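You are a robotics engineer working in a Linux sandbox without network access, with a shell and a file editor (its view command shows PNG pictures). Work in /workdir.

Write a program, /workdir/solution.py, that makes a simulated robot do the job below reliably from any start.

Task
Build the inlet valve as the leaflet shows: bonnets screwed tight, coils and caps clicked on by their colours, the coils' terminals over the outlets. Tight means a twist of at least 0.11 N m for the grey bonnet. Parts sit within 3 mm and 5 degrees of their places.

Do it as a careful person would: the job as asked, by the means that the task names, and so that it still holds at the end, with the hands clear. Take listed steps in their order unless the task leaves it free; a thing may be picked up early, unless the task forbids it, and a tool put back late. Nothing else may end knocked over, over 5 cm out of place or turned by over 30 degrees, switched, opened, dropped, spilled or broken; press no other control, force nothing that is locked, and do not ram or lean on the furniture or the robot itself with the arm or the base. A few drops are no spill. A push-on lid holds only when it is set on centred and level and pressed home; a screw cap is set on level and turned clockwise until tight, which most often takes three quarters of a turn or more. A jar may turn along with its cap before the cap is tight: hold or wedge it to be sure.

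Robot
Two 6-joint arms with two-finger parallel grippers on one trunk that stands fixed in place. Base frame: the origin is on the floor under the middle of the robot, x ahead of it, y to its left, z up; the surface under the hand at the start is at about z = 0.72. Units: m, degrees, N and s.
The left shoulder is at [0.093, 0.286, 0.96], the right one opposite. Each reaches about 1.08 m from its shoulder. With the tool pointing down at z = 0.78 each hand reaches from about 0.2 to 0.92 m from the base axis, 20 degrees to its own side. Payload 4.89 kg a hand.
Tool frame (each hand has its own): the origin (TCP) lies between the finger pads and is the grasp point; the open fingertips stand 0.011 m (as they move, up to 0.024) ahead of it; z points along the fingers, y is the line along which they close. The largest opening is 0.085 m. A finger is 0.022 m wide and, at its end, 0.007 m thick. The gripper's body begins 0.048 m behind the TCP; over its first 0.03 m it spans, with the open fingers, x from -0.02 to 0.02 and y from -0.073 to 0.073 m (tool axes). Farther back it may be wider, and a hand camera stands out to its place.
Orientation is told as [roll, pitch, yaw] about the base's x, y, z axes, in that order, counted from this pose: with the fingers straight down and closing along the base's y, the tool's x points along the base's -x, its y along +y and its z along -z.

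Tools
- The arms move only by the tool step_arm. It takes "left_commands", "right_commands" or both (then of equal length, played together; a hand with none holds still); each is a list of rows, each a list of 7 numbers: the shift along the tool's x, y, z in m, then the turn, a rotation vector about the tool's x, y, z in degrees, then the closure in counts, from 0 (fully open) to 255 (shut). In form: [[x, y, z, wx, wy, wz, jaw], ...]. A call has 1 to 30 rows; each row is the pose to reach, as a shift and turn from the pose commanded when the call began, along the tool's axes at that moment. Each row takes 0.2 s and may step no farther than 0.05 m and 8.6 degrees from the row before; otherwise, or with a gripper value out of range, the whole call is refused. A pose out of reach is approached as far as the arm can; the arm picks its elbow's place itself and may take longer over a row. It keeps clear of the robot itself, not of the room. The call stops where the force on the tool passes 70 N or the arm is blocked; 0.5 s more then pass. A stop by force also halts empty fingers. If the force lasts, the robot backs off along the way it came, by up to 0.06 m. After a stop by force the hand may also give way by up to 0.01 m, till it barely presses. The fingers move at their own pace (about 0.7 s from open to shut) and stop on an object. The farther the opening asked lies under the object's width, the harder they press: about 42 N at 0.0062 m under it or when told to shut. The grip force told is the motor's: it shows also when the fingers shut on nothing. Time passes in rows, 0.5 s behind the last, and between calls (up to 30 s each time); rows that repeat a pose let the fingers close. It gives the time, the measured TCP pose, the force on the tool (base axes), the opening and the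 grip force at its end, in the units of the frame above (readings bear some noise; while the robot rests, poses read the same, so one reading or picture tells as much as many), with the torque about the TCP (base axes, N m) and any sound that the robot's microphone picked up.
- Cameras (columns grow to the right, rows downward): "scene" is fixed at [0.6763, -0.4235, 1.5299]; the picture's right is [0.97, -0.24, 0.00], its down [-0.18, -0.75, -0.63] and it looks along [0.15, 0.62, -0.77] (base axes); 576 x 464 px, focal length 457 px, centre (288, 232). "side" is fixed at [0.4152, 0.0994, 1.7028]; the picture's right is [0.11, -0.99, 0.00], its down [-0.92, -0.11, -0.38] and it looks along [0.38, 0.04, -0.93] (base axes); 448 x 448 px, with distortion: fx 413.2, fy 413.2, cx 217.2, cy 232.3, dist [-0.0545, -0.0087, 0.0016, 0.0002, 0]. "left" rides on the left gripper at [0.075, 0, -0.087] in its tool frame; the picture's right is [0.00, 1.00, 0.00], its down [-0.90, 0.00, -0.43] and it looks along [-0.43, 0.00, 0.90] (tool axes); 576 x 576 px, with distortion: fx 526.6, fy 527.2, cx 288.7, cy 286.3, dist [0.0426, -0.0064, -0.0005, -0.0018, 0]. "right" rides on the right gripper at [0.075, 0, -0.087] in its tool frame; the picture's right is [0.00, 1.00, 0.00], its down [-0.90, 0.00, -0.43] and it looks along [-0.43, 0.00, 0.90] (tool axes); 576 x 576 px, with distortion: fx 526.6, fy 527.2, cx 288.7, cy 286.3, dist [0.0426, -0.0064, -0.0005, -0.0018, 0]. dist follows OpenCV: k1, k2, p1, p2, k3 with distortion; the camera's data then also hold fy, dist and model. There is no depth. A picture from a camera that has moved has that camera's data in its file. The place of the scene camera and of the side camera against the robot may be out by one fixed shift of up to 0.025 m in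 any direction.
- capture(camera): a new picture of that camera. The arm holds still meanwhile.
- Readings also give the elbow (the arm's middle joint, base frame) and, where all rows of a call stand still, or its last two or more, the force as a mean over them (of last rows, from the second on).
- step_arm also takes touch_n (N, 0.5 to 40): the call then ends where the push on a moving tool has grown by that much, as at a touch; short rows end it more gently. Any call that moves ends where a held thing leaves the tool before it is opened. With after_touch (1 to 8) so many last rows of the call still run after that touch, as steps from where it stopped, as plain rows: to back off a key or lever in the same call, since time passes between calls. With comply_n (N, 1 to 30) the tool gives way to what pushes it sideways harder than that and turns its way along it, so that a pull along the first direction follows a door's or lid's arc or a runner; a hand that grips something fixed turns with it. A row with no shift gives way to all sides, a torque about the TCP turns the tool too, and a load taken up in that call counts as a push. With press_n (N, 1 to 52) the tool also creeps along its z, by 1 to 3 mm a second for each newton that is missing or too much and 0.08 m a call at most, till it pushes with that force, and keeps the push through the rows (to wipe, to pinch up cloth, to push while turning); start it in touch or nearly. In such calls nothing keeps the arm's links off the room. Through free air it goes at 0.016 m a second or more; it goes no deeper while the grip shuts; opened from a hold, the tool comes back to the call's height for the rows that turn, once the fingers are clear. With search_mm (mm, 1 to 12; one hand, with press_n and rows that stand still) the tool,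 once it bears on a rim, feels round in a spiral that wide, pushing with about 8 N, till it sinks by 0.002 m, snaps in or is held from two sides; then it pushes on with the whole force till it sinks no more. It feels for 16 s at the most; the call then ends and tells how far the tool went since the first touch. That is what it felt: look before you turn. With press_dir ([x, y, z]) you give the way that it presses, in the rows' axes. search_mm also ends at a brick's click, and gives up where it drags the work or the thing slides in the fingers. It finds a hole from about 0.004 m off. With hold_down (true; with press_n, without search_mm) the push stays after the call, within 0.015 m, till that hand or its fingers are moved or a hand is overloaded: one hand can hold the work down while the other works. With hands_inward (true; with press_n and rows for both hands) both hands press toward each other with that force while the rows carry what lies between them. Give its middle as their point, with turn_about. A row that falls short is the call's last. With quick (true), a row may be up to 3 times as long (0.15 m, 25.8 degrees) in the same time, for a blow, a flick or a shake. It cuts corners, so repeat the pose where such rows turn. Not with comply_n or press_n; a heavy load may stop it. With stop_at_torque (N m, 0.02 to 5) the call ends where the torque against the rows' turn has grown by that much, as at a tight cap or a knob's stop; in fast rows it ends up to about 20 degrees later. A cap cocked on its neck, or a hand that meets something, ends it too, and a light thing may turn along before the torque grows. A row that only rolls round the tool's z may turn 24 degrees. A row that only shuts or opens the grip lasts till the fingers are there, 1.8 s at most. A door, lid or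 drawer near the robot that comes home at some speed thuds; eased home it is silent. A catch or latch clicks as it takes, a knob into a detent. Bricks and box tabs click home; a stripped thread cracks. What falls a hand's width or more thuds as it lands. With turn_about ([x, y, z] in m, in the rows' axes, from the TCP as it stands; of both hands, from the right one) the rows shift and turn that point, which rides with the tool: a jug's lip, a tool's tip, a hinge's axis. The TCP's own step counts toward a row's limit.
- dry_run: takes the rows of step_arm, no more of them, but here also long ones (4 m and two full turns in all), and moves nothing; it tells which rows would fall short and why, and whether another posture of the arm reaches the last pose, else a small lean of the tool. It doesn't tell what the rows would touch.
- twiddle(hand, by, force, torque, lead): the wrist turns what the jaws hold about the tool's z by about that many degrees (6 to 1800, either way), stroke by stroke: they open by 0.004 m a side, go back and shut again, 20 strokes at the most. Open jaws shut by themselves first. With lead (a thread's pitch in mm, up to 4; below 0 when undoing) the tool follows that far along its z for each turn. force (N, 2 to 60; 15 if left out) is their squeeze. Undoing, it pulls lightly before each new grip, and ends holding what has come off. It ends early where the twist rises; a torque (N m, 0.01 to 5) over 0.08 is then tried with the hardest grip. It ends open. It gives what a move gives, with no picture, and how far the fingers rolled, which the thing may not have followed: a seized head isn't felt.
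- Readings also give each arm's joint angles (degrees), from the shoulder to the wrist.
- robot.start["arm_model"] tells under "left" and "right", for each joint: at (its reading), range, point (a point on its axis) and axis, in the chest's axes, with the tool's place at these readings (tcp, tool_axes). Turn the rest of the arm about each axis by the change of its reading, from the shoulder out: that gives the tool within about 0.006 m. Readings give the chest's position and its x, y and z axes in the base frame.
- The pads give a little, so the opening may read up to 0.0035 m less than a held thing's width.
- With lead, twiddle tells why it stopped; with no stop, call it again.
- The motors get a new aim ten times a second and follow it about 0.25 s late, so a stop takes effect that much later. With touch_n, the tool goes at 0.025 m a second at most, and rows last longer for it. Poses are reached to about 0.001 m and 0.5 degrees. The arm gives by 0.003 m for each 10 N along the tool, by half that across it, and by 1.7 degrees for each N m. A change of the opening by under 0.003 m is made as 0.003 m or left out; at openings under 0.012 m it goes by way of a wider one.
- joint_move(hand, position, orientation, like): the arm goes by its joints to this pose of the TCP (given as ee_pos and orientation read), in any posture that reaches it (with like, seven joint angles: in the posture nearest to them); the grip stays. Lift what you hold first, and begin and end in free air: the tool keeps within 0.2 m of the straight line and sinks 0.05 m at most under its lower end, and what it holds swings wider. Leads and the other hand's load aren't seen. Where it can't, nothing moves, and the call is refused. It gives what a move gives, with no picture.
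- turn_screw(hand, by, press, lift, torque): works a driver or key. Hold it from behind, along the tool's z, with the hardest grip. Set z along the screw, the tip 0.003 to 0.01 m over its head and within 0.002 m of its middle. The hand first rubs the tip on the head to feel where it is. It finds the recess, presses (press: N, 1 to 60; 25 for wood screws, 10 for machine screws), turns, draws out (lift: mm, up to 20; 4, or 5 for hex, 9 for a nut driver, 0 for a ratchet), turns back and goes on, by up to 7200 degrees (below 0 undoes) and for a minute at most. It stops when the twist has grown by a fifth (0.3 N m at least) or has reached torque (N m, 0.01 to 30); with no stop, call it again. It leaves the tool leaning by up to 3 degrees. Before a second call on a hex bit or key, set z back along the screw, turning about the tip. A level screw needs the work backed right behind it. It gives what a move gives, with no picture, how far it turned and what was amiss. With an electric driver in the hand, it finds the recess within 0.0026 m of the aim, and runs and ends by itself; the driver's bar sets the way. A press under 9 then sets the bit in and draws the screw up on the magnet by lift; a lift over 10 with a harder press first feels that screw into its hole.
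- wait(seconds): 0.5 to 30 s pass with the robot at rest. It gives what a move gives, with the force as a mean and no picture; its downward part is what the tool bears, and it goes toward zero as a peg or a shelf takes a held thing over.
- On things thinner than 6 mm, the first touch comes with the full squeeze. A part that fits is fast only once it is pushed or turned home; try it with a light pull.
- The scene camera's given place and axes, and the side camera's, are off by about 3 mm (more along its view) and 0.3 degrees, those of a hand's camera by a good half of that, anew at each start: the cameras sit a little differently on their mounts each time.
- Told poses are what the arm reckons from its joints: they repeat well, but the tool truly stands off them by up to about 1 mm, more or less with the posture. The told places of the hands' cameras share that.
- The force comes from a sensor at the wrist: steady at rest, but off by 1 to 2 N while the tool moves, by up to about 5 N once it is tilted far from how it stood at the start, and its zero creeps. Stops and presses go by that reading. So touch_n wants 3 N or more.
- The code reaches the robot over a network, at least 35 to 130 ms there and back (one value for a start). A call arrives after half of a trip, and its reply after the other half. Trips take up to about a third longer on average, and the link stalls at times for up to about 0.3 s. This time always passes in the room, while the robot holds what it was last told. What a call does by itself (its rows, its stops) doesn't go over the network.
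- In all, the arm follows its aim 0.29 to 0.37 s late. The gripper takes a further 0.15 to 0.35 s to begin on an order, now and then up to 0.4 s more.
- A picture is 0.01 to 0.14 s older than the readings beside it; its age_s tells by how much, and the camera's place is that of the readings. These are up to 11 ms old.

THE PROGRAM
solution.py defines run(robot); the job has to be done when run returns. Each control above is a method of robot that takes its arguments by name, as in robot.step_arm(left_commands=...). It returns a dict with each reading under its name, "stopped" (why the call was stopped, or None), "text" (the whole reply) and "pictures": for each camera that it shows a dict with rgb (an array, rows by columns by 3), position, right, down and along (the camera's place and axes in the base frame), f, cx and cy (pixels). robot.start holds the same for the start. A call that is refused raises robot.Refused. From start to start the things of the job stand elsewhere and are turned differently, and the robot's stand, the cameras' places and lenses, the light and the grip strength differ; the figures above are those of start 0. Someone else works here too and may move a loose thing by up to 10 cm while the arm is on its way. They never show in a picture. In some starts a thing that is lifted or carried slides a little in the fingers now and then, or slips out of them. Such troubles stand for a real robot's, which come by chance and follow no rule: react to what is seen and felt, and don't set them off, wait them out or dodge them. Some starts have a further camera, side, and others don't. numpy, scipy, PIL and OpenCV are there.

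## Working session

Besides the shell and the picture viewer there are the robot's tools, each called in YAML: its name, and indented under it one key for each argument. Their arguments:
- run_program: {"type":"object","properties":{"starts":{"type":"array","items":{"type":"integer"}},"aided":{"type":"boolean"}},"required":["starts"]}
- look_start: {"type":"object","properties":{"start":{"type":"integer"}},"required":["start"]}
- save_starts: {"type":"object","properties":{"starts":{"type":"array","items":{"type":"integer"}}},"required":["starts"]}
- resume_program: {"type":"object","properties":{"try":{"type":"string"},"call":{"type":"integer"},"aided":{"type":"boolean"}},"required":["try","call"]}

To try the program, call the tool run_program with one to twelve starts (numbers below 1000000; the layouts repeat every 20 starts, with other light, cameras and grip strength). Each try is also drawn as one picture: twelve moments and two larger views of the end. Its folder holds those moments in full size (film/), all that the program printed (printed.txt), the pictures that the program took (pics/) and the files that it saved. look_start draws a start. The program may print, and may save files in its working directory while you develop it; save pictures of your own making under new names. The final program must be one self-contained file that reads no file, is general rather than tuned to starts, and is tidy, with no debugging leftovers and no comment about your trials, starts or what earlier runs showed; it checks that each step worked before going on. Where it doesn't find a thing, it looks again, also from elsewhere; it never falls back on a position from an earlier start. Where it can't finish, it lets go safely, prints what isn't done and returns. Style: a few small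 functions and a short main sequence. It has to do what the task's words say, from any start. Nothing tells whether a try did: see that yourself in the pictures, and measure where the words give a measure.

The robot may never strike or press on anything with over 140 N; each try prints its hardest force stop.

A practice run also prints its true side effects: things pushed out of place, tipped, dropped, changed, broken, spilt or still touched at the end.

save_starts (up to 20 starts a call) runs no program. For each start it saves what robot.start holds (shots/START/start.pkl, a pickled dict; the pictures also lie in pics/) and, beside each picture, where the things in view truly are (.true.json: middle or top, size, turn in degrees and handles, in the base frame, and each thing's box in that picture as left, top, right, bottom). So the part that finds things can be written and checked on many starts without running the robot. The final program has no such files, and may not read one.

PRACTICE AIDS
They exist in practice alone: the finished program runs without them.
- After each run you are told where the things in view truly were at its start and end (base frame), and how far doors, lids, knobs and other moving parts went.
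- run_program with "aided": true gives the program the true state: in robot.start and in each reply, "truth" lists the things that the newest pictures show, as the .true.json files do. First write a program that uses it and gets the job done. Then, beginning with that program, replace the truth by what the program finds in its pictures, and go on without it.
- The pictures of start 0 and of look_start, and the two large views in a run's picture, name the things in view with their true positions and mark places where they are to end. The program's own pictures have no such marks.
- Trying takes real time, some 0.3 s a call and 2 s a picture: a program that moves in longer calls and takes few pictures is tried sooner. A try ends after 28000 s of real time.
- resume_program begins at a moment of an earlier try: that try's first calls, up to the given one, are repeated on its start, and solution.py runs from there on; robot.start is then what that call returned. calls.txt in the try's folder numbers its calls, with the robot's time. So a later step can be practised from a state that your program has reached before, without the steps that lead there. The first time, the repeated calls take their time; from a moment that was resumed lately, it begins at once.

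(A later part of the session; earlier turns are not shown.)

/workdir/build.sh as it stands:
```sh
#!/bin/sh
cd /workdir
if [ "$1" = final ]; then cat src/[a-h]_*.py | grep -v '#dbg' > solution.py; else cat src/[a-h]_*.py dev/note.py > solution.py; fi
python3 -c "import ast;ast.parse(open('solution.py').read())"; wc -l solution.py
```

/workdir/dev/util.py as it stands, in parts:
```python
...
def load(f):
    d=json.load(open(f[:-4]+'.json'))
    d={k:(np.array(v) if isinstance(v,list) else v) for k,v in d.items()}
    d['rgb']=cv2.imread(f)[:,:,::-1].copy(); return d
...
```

```bash
cd /workdir && cat src/f_plan.py src/g_look.py
```

```text
# ---------------------------------------------------------------- planning

RUN_UP, LEEWAY = 35, 12     # the straight way in to a grip; how much wider than the part the jaws open
MOST_LEAN = 68


class Mishap(Exception):
    """A step did not work."""


class Bench:
    """The arms and what is known of the parts: loose ones in the base frame, fitted ones in the valve's."""

    def __init__(self, robot):
        self.arms = [Arm(robot, 'left'), Arm(robot, 'right')]
        self.loose, self.fitted = [], []
        self.lost = None        # the name of a part that may have been dropped
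        self.failed = []        # the tool's poses at grips that did not work

    def other(self, arm):
        return self.arms[arm is self.arms[0]]

    def nearest_first(self, point):
        return sorted(self.arms, key=lambda arm: norm(arm.base - point))

    def like(self, sort):
        return sorted((part for part in self.loose if part.name == sort.name), key=lambda part: -part.score)

    def doubts(self, tools):
        """A cost for each of some poses of the tool that is like one that did not work."""
        offs = [inv(failed) @ tools for failed in self.failed]
        return 60 * sum([(norm(off[:, :3, 3], axis=1) < 20) & (norm(turn_of(off), axis=1) < 25) for off in offs],
                        np.zeros(len(tools)))

    def built(self, arm):
        return [(VALVE, arm.valve)] + [(part.kind.shape, arm.valve @ part.pose) for part in self.fitted]

    def lying_about(self, but=None):
        return [(part.kind.shape, part.pose) for part in self.loose if part.score > LIKELY and part is not but]

    def obstacles(self, arm, but=None):
        room = [(shape, arm.valve) for shape in (TABLE, SIDE_BENCHES, FIXTURE, LEAFLET_STAND, RAG)]
        return room + self.built(arm) + self.lying_about(but) + [(PARKED_HAND, self.other(arm).rest)]


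def clearance(arm, tools, opening, things):
    """For poses of the tool: the least gap, up to 15, between hand or wrist and the things."""
    balls = hand_balls(opening)
    middle, link, end = arm.wrist(tools)
    points = np.concatenate([balls[:, :3] @ tools[:, :3, :3].transpose(0, 2, 1) + tools[:, None, :3, 3],
                             np.stack([middle - 100 * link, end], 1)], 1)
    radii, gaps = np.r_[balls[:, 3], 76, 76] + 0 * points[..., 0], np.full(points.shape[:2], 15.0)
    for shape, frame in things:
        near = ((points - apply(frame, shape.centre)) ** 2) @ np.ones(3) < (shape.radius + radii + 15) ** 2
        gaps[near] = np.minimum(gaps[near], shape.distance(apply(inv(frame), points[near])) - radii[near])
    return gaps.min(1)


def room_to_grip(arm, tools, width, things):
    """The least gap on the way in to grips and while the jaws shut; 0 where they are out of reach."""
    room = 8.0 * (arm.reaches(tools) & arm.reaches(tools @ shift(z=-RUN_UP)) & (lean_of(tools) < MOST_LEAN))
    for back, opening in [(0, width)] + [(back, width + LEEWAY) for back in (0, RUN_UP / 2, RUN_UP)]:
        left = room > 0
        room[left] = np.minimum(room[left], clearance(arm, tools[left] @ shift(z=-back), opening, things))
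    return room


@dataclass
class Grip:
    arm: Arm
    tool: np.ndarray        # in the part's frame
    width: float
    cost: float


def grips_on(bench, arm, part, straight):
    """The ways in which an arm can take a part where it is, the best first. Only straight ones can fit it."""
    kind, grips = part.kind, []
    bites = [(0, 4), (0, 6), (0, 9), (0, 13)] + [(side * (11 - bite), bite) for side in (-1, 1) for bite in (2.7, 5)]
    yaw, slant, aside, bite = np.array([(yaw, slant, *bite) for yaw in range(0, 360, 180 if kind.period else 10)
                                        for slant in ([0] if straight else range(-180, 180, 5))
                                        for bite in bites[:4 if straight else None]]).T
    for rank, (frame, width) in enumerate(kind.holds[:1 if straight else None]):
        tools = np.tile(frame, (len(yaw), 1, 1))
        tools[:, :3, :3] = frame[:3, :3] @ Rotation.from_euler('ZY', np.c_[yaw, slant + 180], degrees=True).as_matrix()
        tools[:, :, 3] += aside[:, None] * tools[:, :, 0] + (bite[:, None] - tip_depth(width)) * tools[:, :, 2]
        placed = part.pose @ tools
        skew = abs(placed[:, 2, 1])
        room = 1.0 * ((lean_of(placed) < MOST_LEAN) & (skew < (0.5 if kind.period or straight else 0.2)))
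        room[room > 0] = clearance(arm, tools[room > 0], width + 2, [(kind.shape, np.eye(4))]) - 0.5
        room[room > 0] = room_to_grip(arm, placed[room > 0], width, bench.obstacles(arm, but=part))
        cost = (12 * min(rank, 2) + np.maximum(lean_of(placed), abs(slant)) + 60 * skew - 3 * bite + abs(aside)
                + 40 / room.clip(0.1) + 0.03 * abs(arm.roll(placed) - arm.roll(arm.tool)) + bench.doubts(placed))
        grips += [Grip(arm, tools[i], width, cost[i]) for i in np.flatnonzero(room > 1)]
    return sorted(grips, key=lambda grip: grip.cost)


def best_place(bench, grip, part, places):
    """The best of some poses at which the part can be let go from this grip, or None. Early ones are preferred."""
    arm, tools = grip.arm, places @ grip.tool
    room = room_to_grip(arm, tools, grip.width, bench.obstacles(arm, but=part))
    costs = np.linspace(0, 5, len(places)) + 40 / room.clip(0.1) + 0.05 * abs(arm.roll(tools))
    return places[room > 1][costs[room > 1].argmin()] if (room > 1).any() else None


def seats_for(arm, target):
    return arm.valve @ target.pose @ [turn(z=yaw) for yaw in range(0, 360, target.kind.period or 15)]


def spot_for(bench, grip, part, turned, yaws=range(0, 360, 30)):
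    """A pose on the bare table, in both arms' reach, in which the part can be left turned so, or None."""
    rest, balls = part.kind.shape.resting(pose(turn=turn_of(turned))), hand_balls(grip.width)
    if lean_of(rest @ grip.tool) > MOST_LEAN or (apply(rest @ grip.tool, balls[:, :3])[:, 2] < balls[:, 3] + 1).any():
        return None
    spots = [spot for spot in apply(grip.arm.valve, STAGING)
             if all(norm(spot - other.middle) > 75 for other in bench.loose if other is not part)]
    spots.sort(key=lambda spot: norm(spot[:2] - (600, 0)))
    return best_place(bench, grip, part, [pose(spot, (0, 0, yaw)) for spot in spots[:16] for yaw in yaws] @ rest)


def spot_to_lie(bench, grip, part):
    """A spot where the part lies crosswise, ready to be stood up; a coil lies with its terminals up."""
    if part.kind is COIL:
        return spot_for(bench, grip, part, turn(y=90), (90, -90))
    spin = np.degrees(np.arctan2(grip.tool[1, 2], grip.tool[0, 2]))
    return spot_for(bench, grip, part, turn(y=part.kind.lying) @ turn(z=-spin), [90 * grip.arm.sign])


def plan(bench, part, target):
    """A grip, the pose to take the part to, and whether that is its seat or a spot to take it anew; or None."""
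    for arm in bench.nearest_first(part.middle):
        for grip in grips_on(bench, arm, part, straight=True):
            if (place := best_place(bench, grip, part, seats_for(arm, target))) is not None:
                return grip, place, True
    grips = [grip for arm in bench.arms for grip in grips_on(bench, arm, part, straight=False)]
    for turned, grip in product((turn(), None, turn(y=180), part.pose), sorted(grips, key=lambda grip: grip.cost)):
        place = spot_to_lie(bench, grip, part) if turned is None else spot_for(bench, grip, part, turned)
        if place is not None:
            return grip, place, False
    return None


def strokes(arm, part, yaw, length):
    """Ways in which the shut fingers can slide a part so far in that direction, as rows of the tool's poses."""
    shape, way = part.kind.shape, turn(z=yaw)[:3, 0]
    foot = apply(part.pose, shape.creases[:, :3])[:, 2].min()
    for height, spin in product(foot + tip_depth(0) + (3, 11), range(0, 360, 90)):
        tools = np.array([pose((*part.middle[:2], height) + along * way, (0, 0, yaw + spin)) @ DOWN
                          for along in range(-60, length, 2)])
        touch = np.argmax(clearance(arm, tools, 0, [(shape, part.pose)]) < 1)
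        if touch and arm.reaches(tools).all():
            yield tools[touch - 1:touch + length // 2 + 1]


def plan_push(bench, arm, part, target):
    """For a part that is hemmed in: where the shut fingers start, and the shift after which it can be taken.

    They may brush the rag, but as little as can be."""
    things, pushes = bench.obstacles(arm), []
    hard = [(shape, frame) for shape, frame in things if shape is not RAG]
    points = apply(part.pose, part.kind.shape.creases[:, :3]) + (0, 0, 2)
    for length, yaw in product((30, 50, 80), range(0, 360, 15)):
        way = length * turn(z=yaw)[:3, 0]
        swept = points + np.linspace(0, way, 16)[:, None]
        gaps = np.array([shape.distance(apply(inv(frame), swept)).min(1) for shape, frame in things])
        if (gaps > gaps[:, :1].clip(max=0) - 0.5).all():
            pushes += [(length - 5 * clearance(arm, tools, 0, things).min() + bench.doubts(tools)[0], tools[0], way)
                       for tools in strokes(arm, part, yaw, length) if clearance(arm, tools, 0, hard).min() > 1]
    for _, start, way in sorted(pushes, key=lambda push: push[0]):
        if plan(bench, Part(part.kind, part.colour, shift(*0.75 * way) @ part.pose), target):
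            return start, shift(*way)
    raise Mishap('there is no way to take it')


# ---------------------------------------------------------------- looking

AIMS = np.array([turn(*lean) @ turn(z=yaw) @ DOWN for yaw in range(0, 360, 15)
                 for lean in grid(*[range(-36, 37, 12)] * 2) if norm(lean) < 40])


def look(bench, arm, point, ahead, earlier=(), side=(0, 0)):
    """A picture of a point that is so far ahead of the tool, from a given side or another than the earlier ones."""
    tools = shift(*point) @ AIMS @ shift(z=-ahead)
    tools = tools[arm.reaches(tools) & (clearance(arm, tools, WIDE_OPEN, bench.obstacles(arm)) > 12)]
    if not len(tools):
        if ahead > 400:
            raise Mishap('a place is out of sight')
        return look(bench, arm, point, ahead + 40, earlier)
    eyes = (tools @ EYE)[:, :3]
    cost = lean_of(tools) + 0.1 * abs(arm.roll(tools)) - 100 * tools[:, :2, 0] @ side
    for view in earlier:
        cost += 3 * np.maximum(0, 42 - np.degrees(norm(unit(eyes - point) - unit(view.eye - point), axis=1)))
    for shape, frame in bench.obstacles(arm):
        if shape.distance(apply(inv(frame), point)) > 3:
            cost += 200 * (shape.cast(apply(inv(frame), point), apply(inv(frame), eyes)) < 1).any(0)
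    bench.other(arm).park()
    arm.opening = WIDE_OPEN
    if not arm.travel(tools[cost.argmin()]):
        raise Mishap('the hand met something')
    return arm.view()


def measure_valve(bench, arm):
    """Finds the valve near where the arm takes it to be, feels its height, and calibrates the camera on it."""
    shifts = grid(*[range(-40, 41, 2)] * 2)
    for ahead in (200, 260, 320):
        views = [look(bench, arm, apply(arm.valve, (10, 0, 20)), ahead)]
        _, valve = best_match(VALVE_MARKS, None, [arm.valve @ turn(z=a) for a in range(-8, 9, 2)], views, shifts)[0]
        valve = settle(VALVE_MARKS, valve, views, (5, 5, 3, 0, 0, 3))
        if match(VALVE_MARKS, None, valve, views)[0] > LIKELY:
            break
        shifts = 1.5 * shifts
    else:
        raise Mishap('the valve body is not to be seen')
    arm.valve, arm.white = valve, white_of(views[0], valve)
    for ahead in (150, 70, 70):
        views.append(look(bench, arm, apply(valve, (10, 0, BLOCK_TOP)), ahead, views[-2:]))
    arm.opening = 0
    arm.travel(valve @ shift(0, 32 * arm.sign, BLOCK_TOP + tip_depth(0) + 10) @ DOWN)
    arm.move(arm.tool @ shift(z=18), pace=1.5, touch_n=4)
    arm.press(6)
    valve[2, 3] = arm.tool[2, 3] - tip_depth(0) - BLOCK_TOP
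    arm.valve, arm.mount = calibrate(valve, views), views[0].mount
    note(arm.side, 'valve', arm.valve[:3, 3], heading(arm.valve), arm.mount[:3, 3], np.array([match(VALVE_MARKS, None, arm.valve, [v])[0] for v in views]))  #dbg


def take_stock(bench, arm, views):
    """Brings the list of loose parts up to date with what these pictures show."""
    def gone(part):
        shape = part.kind.shape
        showing = [view for view in views if view.shows(apply(part.pose, shape.creases[:, :3])).mean() > 0.8]
        return showing and match(shape, part.colour, part.pose, showing, grid(*[range(-2, 3)] * 2)).max() < 0.25

    for view in views:
        view.hide(bench.built(arm))
    wanted = [part for part in LEAFLET if part not in bench.fitted]
    bench.loose = find_parts(wanted, views, arm.valve, [part for part in bench.loose if not gone(part)], bench.lost)
    for v in views: v.log.update(tag='stock', n=len(bench.fitted), loose=[(p.name, p.pose, p.score) for p in bench.loose])  #dbg


def survey(bench, round_):
    """Looks over the whole bench, in each round from other places."""
    bench.loose = []
    for arm in bench.arms[::-1]:
        stations = np.array([(130, 100), (130, 330), (-30, 330), (-30, 100), (-170, 100), (-170, 330)])
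        take_stock(bench, arm, [look(bench, arm, apply(arm.valve, (x, y * arm.sign, 0)), 220, side=(-1, 0))
                                for x, y in stations + [(0, 0), (60, 80), (-50, -70)][round_ % 3]])
    note('survey', [f'{p.kind.name[:4]} {p.score:.2f} t{tilt_of(p.pose):.0f} ' for p in bench.loose if p.score < 0.7], len(bench.loose))  #dbg


def close_views(bench, arm, part):
    """Two near pictures of a part from different sides. One in which something hides it is taken anew."""
    views, scores, shifts = [], [], grid(*[range(-16, 17)] * 2)
    for end in (1, -1, 0, 0):
        if len(views) < 2 or sorted(scores)[-2] < 0.6 * max(scores):
            views.append(look(bench, arm, part.middle, 75, views, end * part.pose[:2, :3] @ part.kind.ends))
            scores.append(match(part.kind.shape, part.colour, part.pose, views[-1:], shifts).max())
    if len(views) > 2: note('  views', np.array(scores))  #dbg
    return [views[i] for i in np.argsort(scores)[-2:]]


def look_closely(bench, part):
    """The part as near pictures show it, or None if it is not there."""
    arm = bench.nearest_first(part.middle)[0]
    views = close_views(bench, arm, part)
    bench.loose.remove(part)
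    take_stock(bench, arm, views)
    if over(PLATE, arm.valve, part.middle):
        found = max((refine(Part(part.kind, part.colour, part.pose @ turn(z=yaw)), views, arm.valve)
                     for yaw in range(0, part.kind.period or 1, 90)), key=lambda found: found.score)
        if found.score > DOUBTFUL:
            bench.loose.append(found)
    note('  close', [f'{p.score:.2f} t{tilt_of(p.pose):.0f} {true_of(views[0], p, p.pose)}' for p in bench.like(part) if norm(p.middle - part.middle) < 25])  #dbg
    return next((found for found in bench.like(part)
                 if found.score > LIKELY and norm(found.middle - part.middle) < 25), None)


def sits(bench, arm, target):
    """Whether two pictures show a part upright in its seat."""
    shape, seat = target.kind.shape, arm.valve @ target.pose
    views = [arm.view()]
    views.append(look(bench, arm, apply(seat, (0, 0, shape.height)), 75, views))
    views = [view.hide(bench.built(arm)) for view in views]
    seat = settle(shape, seat, views, (1, 1, 0.3, 0, 0, 0), (2, 1.3, 0.8, 0.5))
    for v in views: v.log.update(tag='sits', n=len(bench.fitted))  #dbg
    note('  sits', match(shape, None, seat, views), true_of(views[0], target, arm.valve @ target.pose))  #dbg
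    return match(shape, None, seat, views)[0] > (0.45 if target.kind is DIAPHRAGM else 0.3)
```

```bash
cd /workdir && cat src/h_handle.py dev/note.py dev/mkresume.py dev/x_stress.py
```

```text
# ---------------------------------------------------------------- handling

TIGHT, LEAD = 0.16, 2       # the bonnets' twist in N m, with a margin over what is asked; their thread's pitch


def holding(grip, part):
    return (0.6 * part.kind.holds[0][1] < grip.arm.width < grip.width + 2.5) and grip.arm.read('gripper_force') > 1


def pick_up(bench, grip, part):
    arm, shape = grip.arm, part.kind.shape
    bench.other(arm).park()
    bench.loose.remove(part)
    arm.opening = grip.width + LEEWAY
    if not arm.travel(part.pose @ grip.tool @ shift(z=-RUN_UP)):
        raise Mishap('the hand met something')
    view = arm.view().hide(bench.built(arm) + bench.lying_about())
    frame = settle(shape, part.pose, [view], (0.7, 0.7, 0.2, 0, 0, 0), (1.5, 1, 0.5))
    note('  pregrasp', frame[:3, 3] - part.pose[:3, 3], match(shape, part.colour, frame, [view]), view.edges(shape, frame)[3], true_of(view, part, frame))  #dbg
    view.log.update(tag='pre', name=part.name, pose=part.pose, n=len(bench.fitted))  #dbg
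    score = max(match(shape, colour, frame, [view])[0] for colour in (part.colour, None))   # shadow dims colours
    if view.edges(shape, frame)[3] > 0.5 and score < 0.3:
        raise Mishap('it has moved')
    tool = frame @ grip.tool
    arm.move(tool @ shift(z=5 - RUN_UP), tool, pace=5, touch_n=6)
    if norm(arm.tool[:3, 3] - tool[:3, 3]) > 2.5:
        raise Mishap('the fingers met something')
    arm.grip(grip.width - part.kind.squeeze)
    note('  grip', arm.width, grip.width, arm.read('gripper_force'), arm.read('wrist_force'), (inv(tool) @ arm.tool)[:3, 3])  #dbg
    if not holding(grip, part):
        raise Mishap('the jaws missed it')
    x, _, z = (inv(tool) @ arm.tool)[:3, 3]
    grip.tool = grip.tool @ shift(x, 0, z)


def carry(grip, part, place):
    arrived = grip.arm.travel(place @ grip.tool)
    if not holding(grip, part):
        raise Mishap('it slipped out')
    if not arrived:
        raise Mishap('the hand met something')


def let_go(grip):
    grip.arm.grip(grip.width + LEEWAY)
    grip.arm.move(grip.arm.tool @ shift(z=-RUN_UP), pace=12)


def set_down(bench, grip, part, place):
    carry(grip, part, shift(z=15) @ place)
    grip.arm.move(shift(z=-3) @ place @ grip.tool, pace=1.5, touch_n=3)
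    note('  down', (grip.arm.tool - place @ grip.tool)[:3, 3], grip.arm.read('wrist_force'))  #dbg
    let_go(grip)
    bench.loose.append(Part(part.kind, part.colour, place, 1))


def enter(bench, grip, part, place):
    """Brings a part over its seat, looks where that is now, and lowers the part in or on to it."""
    arm, kind = grip.arm, part.kind
    carry(grip, part, shift(z=kind.entry - kind.seat + 12) @ place)
    view = arm.view().hide(bench.built(arm)[1:] + [(kind.shape, arm.tool @ inv(grip.tool))])
    valve = settle(VALVE_MARKS, arm.valve, [view], (0.7, 0.7, 0, 0, 0, 0.4), (2, 1.3, 0.8, 0.5))
    view.log.update(tag='hand', name=part.name, pose=arm.tool @ inv(grip.tool), n=len(bench.fitted))  #dbg
    note('  valve', valve[:2, 3] - arm.valve[:2, 3], heading(valve) - heading(arm.valve), match(VALVE_MARKS, None, valve, [view]), 'in hand', true_of(view, part, arm.tool @ inv(grip.tool)))  #dbg
    home, arm.valve, arm.heard = valve @ inv(arm.valve) @ place @ grip.tool, valve, ''
    arm.move(shift(z=kind.entry - kind.seat + 9) @ home)
    arm.move(shift(z=-1) @ home, pace=2, touch_n=5)
    note('  down', (arm.tool - home)[:3, 3], arm.read('wrist_force'))  #dbg
    for options in ({}, {'search_mm': 4}):
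        if not holding(grip, part) and 'snap' not in arm.heard:
            raise Mishap('it slipped out')
        arm.press(kind.push, **options)
        note('  eased', (arm.tool - home)[:3, 3], arm.read('wrist_force'))  #dbg
        if arm.tool[2, 3] - home[2, 3] < kind.slack or 'snap' in arm.heard:
            return
    raise Mishap('it does not go in')


def screw_tight(grip):
    """Turns a bonnet till the wrist feels it tight. One that binds early or never takes is taken off again."""
    arm, turned, tight = grip.arm, 0, False
    for _ in range(4):
        if not tight:
            reply = arm.call('twiddle', hand=arm.side, by=1800, force=30, torque=TIGHT, lead=LEAD)
            turned, tight = turned + reply.get('fingers rolled', 0), 'rose to the torque' in str(reply['stopped'])
            note('  twiddle', turned, reply['stopped'], arm.tool[2, 3], [k for k in reply if k not in arm.robot.start])  #dbg
    if not tight or turned < 720:
        arm.call('twiddle', hand=arm.side, by=-min(turned + 360, 1800), force=30, lead=-LEAD)
        arm.grip(grip.width - BONNET.squeeze)
        raise Mishap('its thread does not take')


def clicks(arm, forces):
    for force in forces:
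        if 'snap' not in arm.heard:
            arm.press(force)
            note('  eased', arm.tool[2, 3], arm.read('wrist_force'))  #dbg
    return 'snap' in arm.heard


def click_on(grip, part):
    """Presses a part home: from the grip as long as that holds, then with the fingertips on its top."""
    arm = grip.arm
    top = shift(z=part.kind.shape.height + tip_depth(20) - grip.tool[2, 3]) @ arm.tool
    if clicks(arm, (20, 28)):
        return
    let_go(grip)
    arm.grip(20)
    arm.move(shift(z=8) @ top)
    arm.move(shift(z=-8) @ top, pace=2, touch_n=5)
    if not clicks(arm, (36, 44, 52, 52)):
        let_go(grip)
        raise Mishap('it does not click')


def push_free(bench, part, target):
    """Slides a part away from what hems it in."""
    arm = bench.nearest_first(part.middle)[0]
    bench.loose.remove(part)
    start, way = plan_push(bench, arm, part, target)
    note('PUSH', part.name, part.middle, way[:3, 3])  #dbg
    arm.opening = 0
    if not (arm.travel(start @ shift(z=-RUN_UP)) and arm.move(start, way @ start, pace=3, touch_n=6)):
        bench.failed.append(start)
        raise Mishap('the fingers met something')
    bench.loose.append(Part(part.kind, part.colour, way @ part.pose, 1))


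def handle(bench, part, target):
    """Takes a part to its seat or, failing that, to a better spot. Tells whether it is fitted."""
    if not (planned := plan(bench, part, target)):
        push_free(bench, part, target)
        return False
    grip, place, final = planned
    note(part.name, part.score, part.middle, 'tilt', tilt_of(part.pose), grip.arm.side, 'w', grip.width, 'lean', lean_of(part.pose @ grip.tool), lean_of(place @ grip.tool), 'to', place[:3, 3], tilt_of(place), final, 't', max(a.reply['t'] for a in bench.arms))  #dbg
    try:
        pick_up(bench, grip, part)
        stress(bench, grip, part, place)  #dbg
        if not final:
            set_down(bench, grip, part, place)
            return False
        enter(bench, grip, part, place)
        if part.kind is BONNET:
            screw_tight(grip)
        elif part.kind in (CAP, COIL):
            click_on(grip, part)
    except Mishap:
        bench.failed.append(part.pose @ grip.tool)
        if holding(grip, part) and (spot := spot_for(bench, grip, part, place)) is not None:
            set_down(bench, grip, part, spot)
        else:
            let_go(grip)
        raise
    let_go(grip)
    if part.kind in (DIAPHRAGM, PLUNGER, STRAINER) and not sits(bench, grip.arm, target):
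        raise Mishap('it does not sit right')
    return True


def fetch(bench, target):
    """Fits the likeliest part of the target's sort, by way of other spots where it has to."""
    for _ in range(10):
        parts = bench.like(target)
        if parts and (part := look_closely(bench, parts[0])) and handle(bench, part, target):
            return
    raise Mishap('none is at hand')


def fit(bench, target):
    """Fits a part. After a mishap it looks over the bench and the seat, and tries again."""
    for attempt in range(8):
        try:
            if attempt:
                bench.lost = target.name
                survey(bench, attempt - 1)
                bench.loose.append(Part(target.kind, target.colour, bench.arms[0].valve @ target.pose, 1))
            fetch(bench, target)
            bench.fitted.append(target)
            return
        except Mishap as mishap:
            note('MISHAP', target.name, mishap)  #dbg
            print(f'{target.name}: {mishap}')
    raise Mishap(f'could not fit the {target.name}')


def run(robot):
    bench = Bench(robot)
    try:
        valve = find_mat([View(picture) for picture in robot.start['pictures'].values()])
        for arm in bench.arms:
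            arm.valve = valve
            measure_valve(bench, arm)
            valve = arm.valve
        survey(bench, 0)
        for target in LEAFLET:
            fit(bench, target)
    except (Mishap, robot.Refused) as mishap:
        print(f'Stopped: {mishap}. Not fitted:', ', '.join(part.name for part in LEAFLET if part not in bench.fitted))
    for arm in bench.arms:
        arm.park()


def note(*items):
    with np.printoptions(precision=2, suppress=True):
        print(*[f'{i:.2f}' if isinstance(i, (float, np.floating)) else i for i in items], file=open('notes.txt', 'a'))


LOG = []


def logged_view(arm):
    import pickle
    reply = arm.robot.capture(camera=arm.side)
    view = View(reply['pictures'][arm.side], arm.mount, arm.white).hide([(fingers(arm.width), arm.tool)])
    view.log = dict(side=arm.side, mount=arm.mount, white=arm.white, valve=arm.valve, tool=arm.tool, width=arm.width, truth=reply.get('truth'), tag='', t=arm.reply['t'])
    LOG.append(view.log)
    pickle.dump(LOG, open('log.pkl', 'wb'))
    return view


def true_of(view, part, frame):
    c = apply(frame, part.kind.shape.centre - (7 * (part.kind is COIL), 0, 0))
    ts = [t for t in view.log['truth'] or [] if t['name'].endswith(part.kind.name)]
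    if not ts:
        return ''
    t = min(ts, key=lambda t: norm(1000 * np.array(t['centre']) - c))
    d = 1000 * np.array(t['centre']) - c
    bad = norm(d) > 2.2 or abs(t['tilt'] - tilt_of(frame)) > 3
    return f"{'OFF' if bad else 'true'} {(d @ view.log['tool'][:3, :3]).round(1)} tilt {t['tilt']}/{tilt_of(frame):.0f}"


def trace(arm, control, arguments):
    r = arm.reply
    odd = {k: str(v)[:160] for k, v in r.items() if v and (k in ('stopped', 'heard') or 'reach' in k) or 'leant' in k or 'hardest' in k}
    if 'touch_n' in arguments and 'changed by as much' in odd.get('stopped', ''):
        del odd['stopped']
    if odd:
        note('   !', r['t'], control, odd)


def stress(bench, grip, part, place):
    pass
"""mkresume.py RUN CALL : appends a run() that goes on from that call with the logged calibration"""
import sys,pickle,os
d='/workdir/runs/'+sys.argv[1]; t=float([l for l in open(d+'/calls.txt') if l.split()[0]==sys.argv[2]][0].split()[1])
L=pickle.load(open(d+'/log.pkl','rb')); n=[l['n'] for l in L if 'n' in l and l['t']>=t][0]
cal={l['side']:[l[k].tolist() for k in ('mount','white','valve')] for l in L if l['t']<=t and 'side' in l}
os.system('/workdir/build.sh')
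open('/workdir/solution.py','a').write(f'''

def run(robot):
    robot.start.setdefault('arm_model', {{s: {{'point': [[0.06, g * 0.42, 0]]}} for s, g in (('left', 1), ('right', -1))}})
    bench = Bench(robot)
    for arm in bench.arms:
        arm.mount, arm.white, arm.valve = map(np.array, {cal}[arm.side])
    bench.fitted = LEAFLET[:{n}]
    survey(bench, 0)
    for target in LEAFLET[{n}:{n+int(sys.argv[3])}]:
        fit(bench, target)
''')
print(t,n)


DROPPED, RNG = set(), []


def stress(bench, grip, part, place):
    """Lets each sort of part fall once on its way, to exercise the recovery."""
    arm = grip.arm
    if not RNG:
        RNG.append(np.random.default_rng(int(1e5 * abs(arm.mount[0, 3]))))
    rng = RNG[0]
    if len(bench.fitted) in DROPPED:
        return
    DROPPED.add(len(bench.fitted))
    if rng.random() > 0.4:
        return
    up = shift(z=TRAVEL_Z - arm.tool[2, 3]) @ arm.tool
    arm.move(up)
    goal = place @ grip.tool
    tools = arm.line(up, shift(z=TRAVEL_Z - goal[2, 3]) @ goal, 45)
    tilt = turn(*rng.normal(0, 10, 2))
    arm.move(tools[0] @ tilt)
    arm.opening = grip.width + 8
    arm.send([tools[min(1, len(tools) - 1)] @ inv(tools[0]) @ arm.tool] * 4) if rng.random() < 0.5 else arm.grip(arm.opening)
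    note('DROP', part.name, arm.tool[:3, 3])
```

```bash
cd /workdir && ls runs | tail -30 && sed -n 265,275p runs/012_start73/calls.txt && python3 - <<'E'
import pickle
s=pickle.load(open('shots/0/start.pkl','rb'))
print(s['arm_model']['left']['point'][0], s['arm_model']['right']['point'][0], s['chest position'])
E
python3 dev/mkresume.py 012_start73 271 6; tail -15 solution.py | cut -c1-200
```

```text
009_start36
009_start38
009_start39
010_start0
010_start1
010_start2
011_start40
011_start43
011_start47
011_start48
011_start49
011_start51
011_start54
011_start56
012_start60
012_start62
012_start63
012_start67
012_start68
012_start69
012_start71
012_start72
012_start73
012_start74
012_start76
012_start77
013_start74
014_start74
015_start77
016_start77
265 870.7 s step_arm
266 870.8 s capture
267 874.3 s step_arm
268 875.8 s step_arm
269 877.5 s step_arm
270 879.0 s step_arm
271 880.5 s step_arm
272 886.4 s step_arm
273 886.4 s capture
274 889.1 s step_arm
275 889.2 s capture
[0.06, 0.42, 0.0] [0.06, -0.42, 0.0] [0.0, -0.0001, 0.9601]
1257 solution.py
880.5 10


def stress(bench, grip, part, place):
    pass


def run(robot):
    robot.start.setdefault('arm_model', {s: {'point': [[0.06, g * 0.42, 0]]} for s, g in (('left', 1), ('right', -1))})
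    bench = Bench(robot)
    for arm in bench.arms:
        arm.mount, arm.white, arm.valve = map(np.array, {'left': [[[0.9999924858667316, -0.0034582587208080305, -0.0017517581722727284, -0.6971303383899872], [0.0034609626019782447, 0.9999928206474603
    bench.fitted = LEAFLET[:10]
    survey(bench, 0)
    for target in LEAFLET[10:16]:
        fit(bench, target)
```

resume_program:
  try: "012_start73"
  call: 271
  aided: true

```text
start 73: the program ran to its end; ended at 1419 s after 221 calls; force stops 0; side effects: none; picture: runs/017_start73/film.png
truly, at the start (base frame, m): black diaphragm middle [0.618, 0.123, 0.729], turned 67.0 degrees; steel plunger middle [0.698, 0.149, 0.743], turned -166.0 degrees; black diaphragm middle [0.621, 0.249, 0.729], turned -67.0 degrees; steel plunger middle [0.716, 0.309, 0.743], turned -60.0 degrees; black diaphragm middle [0.699, 0.39, 0.729], turned 108.0 degrees; steel plunger middle [0.754, 0.297, 0.743], turned -36.0 degrees; orange inlet strainer middle [0.754, -0.309, 0.741], turned 19.0 degrees; orange inlet strainer middle [0.608, -0.178, 0.733], turned -77.0 degrees; grey bonnet middle [0.832, 0.14, 0.754], turned -90.0 degrees; red coil middle [0.841, -0.282, 0.741], turned -90.0 degrees; grey bonnet middle [0.807, 0.26, 0.742], turned -2.0 degrees; yellow coil middle [0.879, -0.121, 0.741], turned -145.0 degrees; grey bonnet middle [0.802, 0.372, 0.734], turned -88.0 degrees; blue coil middle [0.841, -0.212, 0.741], turned -90.0 degrees; red inlet cap middle [0.648, -0.265, 0.736], turned 92.0 degrees; blue inlet cap middle [0.698, -0.194, 0.742], turned 13.0 degrees
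truly, at the end (base frame, m): black diaphragm middle [0.742, 0.064, 0.765], turned -172.0 degrees; steel plunger middle [0.74, -0.064, 0.78], turned 58.0 degrees; black diaphragm middle [0.74, -0.064, 0.765], turned 17.0 degrees; steel plunger middle [0.741, 0.0, 0.78], turned 149.0 degrees; black diaphragm middle [0.741, 0.0, 0.765], turned -165.0 degrees; steel plunger middle [0.742, 0.064, 0.78], turned -172.0 degrees; orange inlet strainer middle [0.792, -0.033, 0.767], turned 89.0 degrees; orange inlet strainer middle [0.793, 0.031, 0.767], turned -91.0 degrees; grey bonnet middle [0.741, 0.064, 0.782], turned 136.0 degrees; red coil middle [0.734, 0.064, 0.793], turned -91.0 degrees; grey bonnet middle [0.739, -0.064, 0.782], turned -57.0 degrees; yellow coil middle [0.733, 0.0, 0.793], turned -91.0 degrees; grey bonnet middle [0.74, 0.0, 0.782], turned -173.0 degrees; blue coil middle [0.732, -0.064, 0.793], turned -90.0 degrees; red inlet cap middle [0.793, 0.031, 0.772], turned -124.0 degrees; blue inlet cap middle [0.792, -0.033, 0.772], turned 130.0 degrees
```

```bash
cd /workdir && cat runs/017_start73/notes.txt | cut -c1-200; cat runs/017_start73/printed.txt
```

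```text
survey ['stra 0.63 t93 '] 6
  views [0.55 0.01 0.63]
  close ['0.70 t94 OFF [-0.  -0.6  0.9] tilt 89/94']
PUSH orange strainer [ 769.15 -407.38  729.95] [12.94 48.3   0.  ]
  close ['0.73 t91 true [0.9 0.1 1. ] tilt 89/91']
orange strainer 0.73 [ 773.86 -360.06  729.98] tilt 91.18 right w 19 lean 36.41 35.00 to [610.86  14.87 729.96] 90.00 False t 1025.30
  pregrasp [-0.2  -0.12  0.05] [0.68] 1.00 true [-0.1  0.2  1.2] tilt 89/91
  grip 18.70 19 38.4 [ 1.9 -0.2  1.4] [-0.34 -0.31  0.1 ]
  down [ 0.04 -0.4   0.28] [-0.2  0.   3.1]
  close ['0.73 t89 true [0.6 0.3 1.4] tilt 89/89']
orange strainer 0.73 [610.38   0.45 730.41] tilt 89.07 left w 13.50 lean 44.25 45.00 to [610.32   0.11 720.3 ] 0.00 False t 1065.80
  pregrasp [-0.3  -0.   -0.32] [0.61] 1.00 true [0.3 0.2 1.2] tilt 89/89
  grip 4.10 13.50 35.3 [-0.5 -0.7  1.1] [-0.64 -0.44 -0.86]
  down [0.47 0.   3.58] [ 0.8 -1.4  0.1]
  close ['0.83 t0 true [ 0.2 -0.   0.3] tilt 0/0']
orange strainer 0.83 [609.98   2.22 734.32] tilt 0.00 left w 4 lean 0.00 0.00 to [792.25 -32.32 754.8 ] 0.00 True t 1098.20
  pregrasp [-0.09 -0.2   0.01] [0.81] 1.00 true [ 0.1 -0.1  0.3] tilt 0/0
  grip 4.10 4 34.6 [ 0.3 -0.9 -0.1] [-0.28 -0.39 -0.27]
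  valve [0.81 0.28] -0.49 [0.57] in hand true [-0.1  0.   0.8] tilt 0/0
  down [ 0.02 -0.    0.23] [ 0.  -0.8  2.5]
  press 20 {} 18.82 795.40
  eased [ 0.22 -0.2   0.23] [ 0.  -0.7  3. ]
  sits [0.55] true [ 0.5 -0.2  1.3] tilt 0/0
  close ['0.86 t90 true [-0.3 -0.3  1.2] tilt 90/90']
red cap 0.86 [ 647.67 -264.71  737.16] tilt 89.75 left w 33.30 lean 44.75 45.00 to [571.14   1.94 720.8 ] 0.00 False t 1142.60
  pregrasp [-0.   -0.14  0.17] [0.8] 1.00 true [ 0.7 -0.2  1.2] tilt 90/90
  grip 33.30 33.30 34.8 [ 0.5  0.2 -1.2] [-0.16 -0.06  0.28]
  down [-0.02  0.31 -0.18] [ 0.3 -2.  -0.5]
  close ['0.91 t0 true [ 0.1 -0.4  0.7] tilt 0/0']
red cap 0.91 [571.27   2.33 734.65] tilt 0.00 left w 33.30 lean 0.00 0.00 to [793.48  31.51 758.8 ] 0.00 True t 1181.40
  pregrasp [-0.11 -0.27 -0.01] [0.85] 1.00 true [0.1 0.2 0.6] tilt 0/0
  grip 33.30 33.30 33.2 [ 0.4 -1.2  0.4] [ 0.16 -0.34 -0.28]
  valve [-0.03 -0.07] -0.07 [0.62] in hand true [-0.4  0.1 -1.2] tilt 0/0
  down [-0.33  0.18 -0.41] [ 0.7 -0.1  1.5]
  press 12 {} 11.50 788.70
  eased [-0.53  0.48 -0.41] [ 0.5 -0.1  2. ]
  press 20 {} 20.30 788.50
  eased 788.80 [ 2.  -0.7  0.5]
   ! 1208.70 step_arm {'heard': 'snap'}
  press 28 {} 29.01 787.40
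  eased 787.40 [0.9 0.4 1. ]
  close ['0.87 t0 true [-0.2 -0.3  0.1] tilt 0/0']
blue cap 0.87 [ 698.32 -193.88  742.05] tilt 0.00 right w 33.30 lean 0.00 0.00 to [792.57 -32.28 758.5 ] 0.00 True t 1225.60
  pregrasp [ 0.14  0.1  -0.04] [0.83] 1.00 true [-0.3 -0.4  0. ] tilt 0/0
  grip 33.30 33.30 33.6 [0.2 0.4 1.3] [-0.03 -0.06 -0.01]
  valve [ 0.09 -0.28] -0.04 [0.45] in hand true [-0.2 -0.3  0.5] tilt 0/0
  down [-0.07 -0.02  7.56] [-0.2  0.5  1. ]
  press 12 {} 11.90 789.10
  eased [-0.17 -0.02  1.46] [-1.5  0.2  1.5]
  press 20 {} 19.94 789.10
  eased 789.40 [-1.7  0.1  2.4]
   ! 1252.90 step_arm {'heard': 'snap'}
  press 28 {} 27.37 786.60
  eased 786.60 [-1.4  0.6 -0.7]
  close ['0.90 t0 true [ 0.3 -0.   0.7] tilt 0/0']
red coil 0.90 [ 848.27 -282.01  741.7 ] tilt 0.00 right w 37.60 lean 0.00 0.00 to [741.57  63.91 779.  ] 0.00 True t 1271.10
  pregrasp [-0.11  0.12 -0.05] [0.88] 1.00 true [ 0.2 -0.1  0.6] tilt 0/0
  grip 37.70 37.60 35.8 [-0.5  0.7  1.4] [-0.64 -0.21 -0.29]
  valve [-0.09 -0.02] 0.09 [0.65] in hand true [-0.5 -0.5  0.1] tilt 0/0
  down [-0.22  0.21  2.05] [-0.4  0.9  2.1]
  press 12 {} 11.01 809.70
  eased [-0.12  0.31  2.05] [-0.7  0.6  4. ]
  press 20 {} 20.04 809.50
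  eased 809.90 [-0.4  0.8  1.8]
   ! 1299.00 step_arm {'heard': 'snap'}
  press 28 {} 26.22 808.70
  eased 808.70 [0.7 1.7 2.2]
  close ['0.88 t0 true [-0.2 -0.7  0.7] tilt 0/0']
yellow coil 0.88 [ 883.32 -127.09  741.7 ] tilt 0.00 right w 37.60 lean 0.00 0.00 to [740.87  -0.11 779.  ] 0.00 True t 1314.90
  pregrasp [ 0.33  0.21 -0.03] [0.86] 1.00 true [-0.3 -1.   0.7] tilt 0/0
  grip 37.70 37.60 35.1 [-0.6  0.5  2.1] [ 0.31  0.4  -0.17]
  valve [0.06 0.2 ] -0.10 [0.91] in hand true [-0.4 -0.4 -0.2] tilt 0/0
  down [ 0.08 -0.49  1.87] [-0.1  0.4  2.2]
  press 12 {} 11.40 809.50
  eased [ 0.38 -0.09  1.87] [-0.1  0.5  2.4]
  press 20 {} 18.81 809.40
  eased 809.60 [-0.3  0.5  2.1]
  press 28 {} 26.12 809.30
  eased 809.60 [-0.6  0.1  2.3]
   ! 1353.70 step_arm {'heard': 'snap'}
  press 36 {} 36.91 830.40
  eased 831.60 [-0.4 -0.2  0.9]
  close ['0.88 t0 true [0.4 0.1 0.7] tilt 0/0']
blue coil 0.88 [ 848.39 -212.13  741.7 ] tilt 0.00 right w 37.60 lean 0.00 0.00 to [740.3  -63.91 779.  ] 0.00 True t 1371.40
  pregrasp [-0.04  0.14 -0.06] [0.88] 1.00 true [ 0.3 -0.1  0.6] tilt 0/0
  grip 37.70 37.60 36.1 [0.3 0.7 1.7] [ 0.54 -0.01 -0.29]
  valve [ 0.12 -0.04] -0.04 [0.63] in hand true [-0.3  0.2  0.6] tilt 1/0
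  down [-0.33 -0.46 18.04] [ 0.  -0.1  2.3]
  press 12 {} 11.72 825.90
  eased [ 0.07 -0.56 18.74] [0.1 0.3 0.9]
   ! 1398.10 step_arm {'stopped': 'stopped in row 8 (right hand): it sank and bears again, or is held from two sides; the commanded pose is now the measured one'}
  press 12 {'search_mm': 4} 2.58 809.90
  eased [-2.13 -0.46  2.04] [1.1 0.7 2.6]
  press 20 {} 20.74 809.70
  eased 810.10 [1.1 0.6 0.5]
  press 28 {} 27.79 809.50
  eased 810.00 [1.  0.4 0.6]
   ! 1414.90 step_arm {'heard': 'snap'}
  press 36 {} 35.50 830.50
  eased 831.80 [0.2 0.8 1.5]
```

View /workdir/runs/017_start73/film.png

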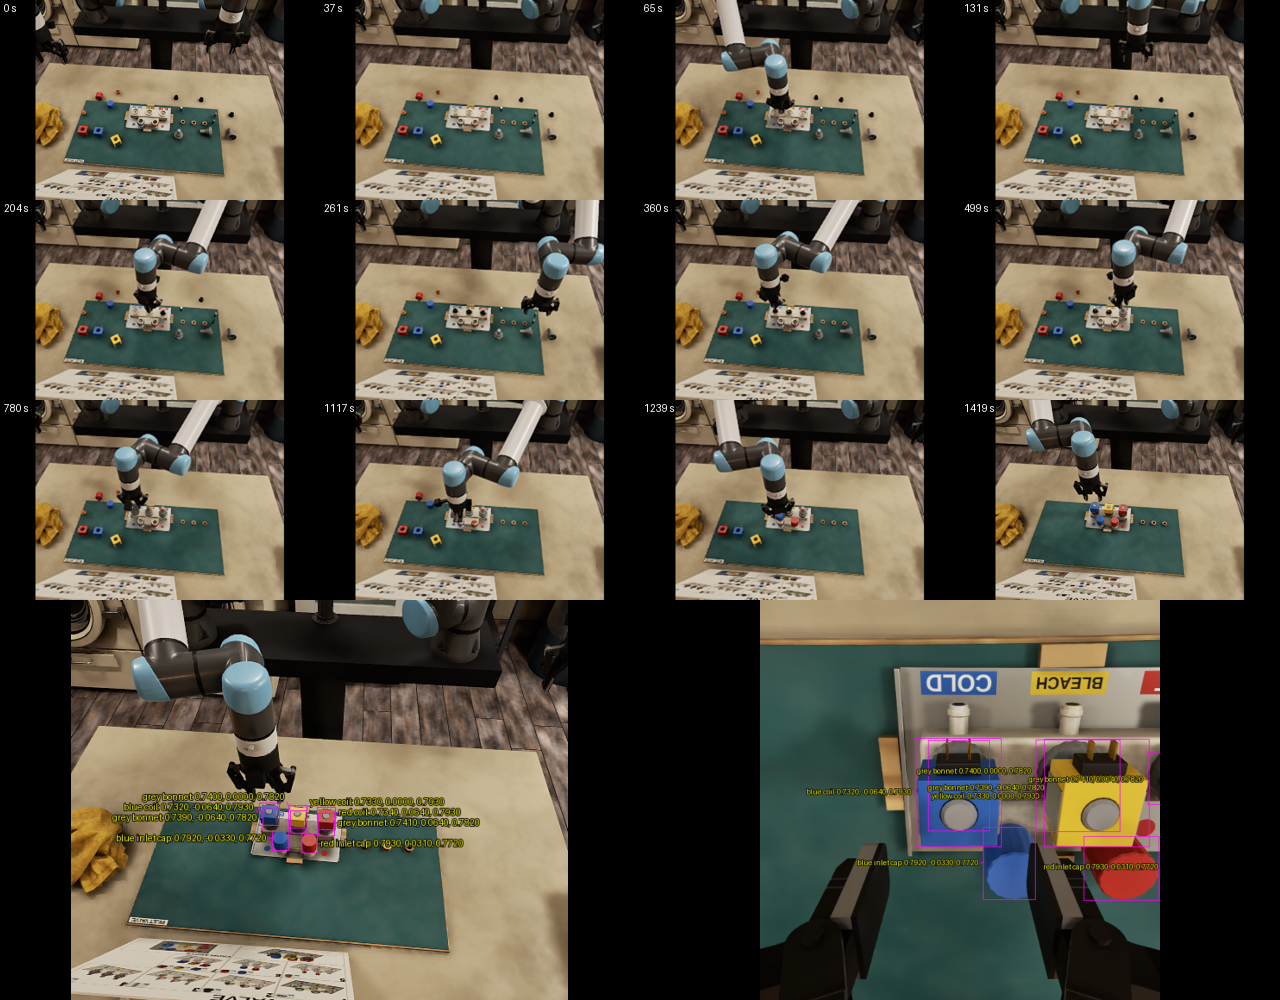

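```bash
cd /workdir && for s in 60 68; do echo == $s; grep -n -E "survey|MISHAP|plunger" runs/012_start$s/notes.txt | cut -c1-170; done; ls runs/012_start68 runs/006_start* | head -30; ls dev; cat dev/runlib.py
```

```text
== 60
3:survey ['bonn 0.66 t105 ', 'plun 0.60 t0 ', 'bonn 0.58 t105 ', 'plun 0.57 t0 ', 'plun 0.44 t86 '] 17
16:MISHAP black diaphragm it has moved
17:survey ['bonn 0.67 t104 ', 'plun 0.60 t0 ', 'bonn 0.58 t105 ', 'plun 0.57 t0 ', 'plun 0.41 t86 '] 16
36:MISHAP black diaphragm it slipped out
37:survey ['diap 0.66 t104 ', 'bonn 0.65 t105 ', 'plun 0.63 t0 ', 'plun 0.60 t0 ', 'bonn 0.59 t105 ', 'plun 0.44 t86 '] 15
59:MISHAP black diaphragm it does not sit right
60:survey ['plun 0.70 t0 ', 'plun 0.58 t0 ', 'plun 0.46 t89 ', 'plun 0.38 t96 '] 14
71:steel plunger 0.70 [745.78 322.01 742.8 ] tilt 0.00 left w 10 lean 0.00 0.00 to [791.3  164.27 765.1 ] 0.00 True t 737.70
79:steel plunger 0.69 [765.76 419.26 742.8 ] tilt 0.00 left w 10 lean 0.00 0.00 to [789.92 100.18 765.1 ] 0.00 True t 778.40
87:MISHAP steel plunger none is at hand
88:survey ['bonn 0.68 t105 ', 'bonn 0.58 t105 ', 'plun 0.47 t93 ', 'plun 0.44 t94 ', 'plun 0.37 t115 ', 'coil 0.37 t93 '] 15
91:steel plunger 0.70 [554.06 187.22 735.1 ] tilt 0.00 left w 10 lean 0.00 0.00 to [789.78  36.22 765.1 ] 0.00 True t 932.30
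== 68
3:survey ['bonn 0.69 t116 ', 'diap 0.61 t105 ', 'plun 0.59 t0 ', 'plun 0.54 t0 ', 'plun 0.40 t89 ', 'coil 0.36 t82 '] 17
36:steel plunger 0.72 [668.91 113.93 735.1 ] tilt 0.00 left w 10 lean 0.00 0.00 to [790.29 -36.15 765.1 ] 0.00 True t 333.60
44:steel plunger 0.61 [787.04  20.94 742.8 ] tilt 0.00 left w 10 lean 0.00 0.00 to [ 790.06 -100.02  765.1 ] 0.00 True t 372.70
53:MISHAP steel plunger none is at hand
54:survey ['bonn 0.70 t116 ', 'plun 0.41 t94 ', 'coil 0.37 t82 '] 12
58:MISHAP steel plunger none is at hand
59:survey ['bonn 0.68 t116 ', 'plun 0.67 t1 ', 'plun 0.42 t20 '] 11
63:steel plunger 0.65 [608.87 217.93 735.1 ] tilt 0.00 right w 10 lean 0.00 0.00 to [ 789.89 -163.74  765.  ] 0.00 True t 669.00
runs/006_start2:
calls.txt
data.pkl
film.png
printed.txt
solution.py

runs/006_start8:
calls.txt
data.pkl
film.png
printed.txt
solution.py

runs/012_start68:
calls.txt
film.png
log.pkl
notes.txt
printed.txt
solution.py
base.py
cal.pkl
cal0.npy
close.pkl
collect.py
ed.py
lib.py
m1.py
m2.py
m3.py
m4.py
m5.py
meas.py
mkresume.py
mont.py
note.py
pairs.py
prep.py
runlib.py
scene.py
t1.py
t10.py
t11.py
t12.py
t13.py
t14.py
t15.py
t16.py
t17.py
t18.py
t2.py
t3.py
t4.py
t5.py
t6.py
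t7.py
t8.py
t9.py
t_b.py
t_b2.py
t_cal.py
t_close.py
t_coil.py
t_col.py
t_find.py
t_mat.py
t_pl.py
t_plan.py
t_seed.py
t_sv.py
util.py
x_dry.py
x_head.py
x_stress.py
from lib import *
def runlog(d):
    d='/workdir/runs/'+d
    L=pickle.load(open(d+'/log.pkl','rb')); P=[f for f in sorted(glob.glob(d+'/pics/*.png'),key=lambda f:int(os.path.basename(f).split('_')[0])) if not os.path.basename(f).startswith('000_')]
    for l,f in zip(L,P): l['file']=f
    return L
def view_of(l):
    return View(load(l['file']),l['mount'],l['white']).hide([(fingers(l['width']),l['tool'])])
def built_of(l,n=None):
    return [(VALVE,l['valve'])]+[(p.kind.shape,l['valve']@p.pose) for p in LEAFLET[:l['n'] if n is None else n]]
def sheet(ims,cols,f='/workdir/v/m.png'):
    ims=list(ims)
    while len(ims)%cols: ims.append(0*ims[0])
    cv2.imwrite(f,np.vstack([np.hstack(ims[i:i+cols]) for i in range(0,len(ims),cols)]))
def label(im,t):
    cv2.putText(im,t,(3,12),0,0.42,(0,255,255),1); return im
```

```bash
cd /workdir && python3 - <<'E'
import pickle,glob,collections
mx=collections.defaultdict(list)
for d in sorted(glob.glob('runs/012_*'))+['runs/017_start73']:
    L=pickle.load(open(d+'/log.pkl','rb'))
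    t=L[-1]['truth']
    for x in t:
        if x['centre'][2]>0.76 and x['centre'][2]<0.8: mx[x['name'].split()[-1]].append(x['tilt'])
for k,v in mx.items(): print(k,collections.Counter(v))
print(L[-1]['truth'][0])
E
```

```text
diaphragm Counter({0: 39})
plunger Counter({0: 37, 180: 1})
strainer Counter({0: 25})
bonnet Counter({0: 39})
coil Counter({0: 24})
cap Counter({0: 24})
{'name': 'black diaphragm', 'centre': [0.742, 0.064, 0.765], 'size': [0.024, 0.024, 0.019], 'yaw': -172.0, 'tilt': 0, 'foot_top_z': [0.756, 0.775]}
```

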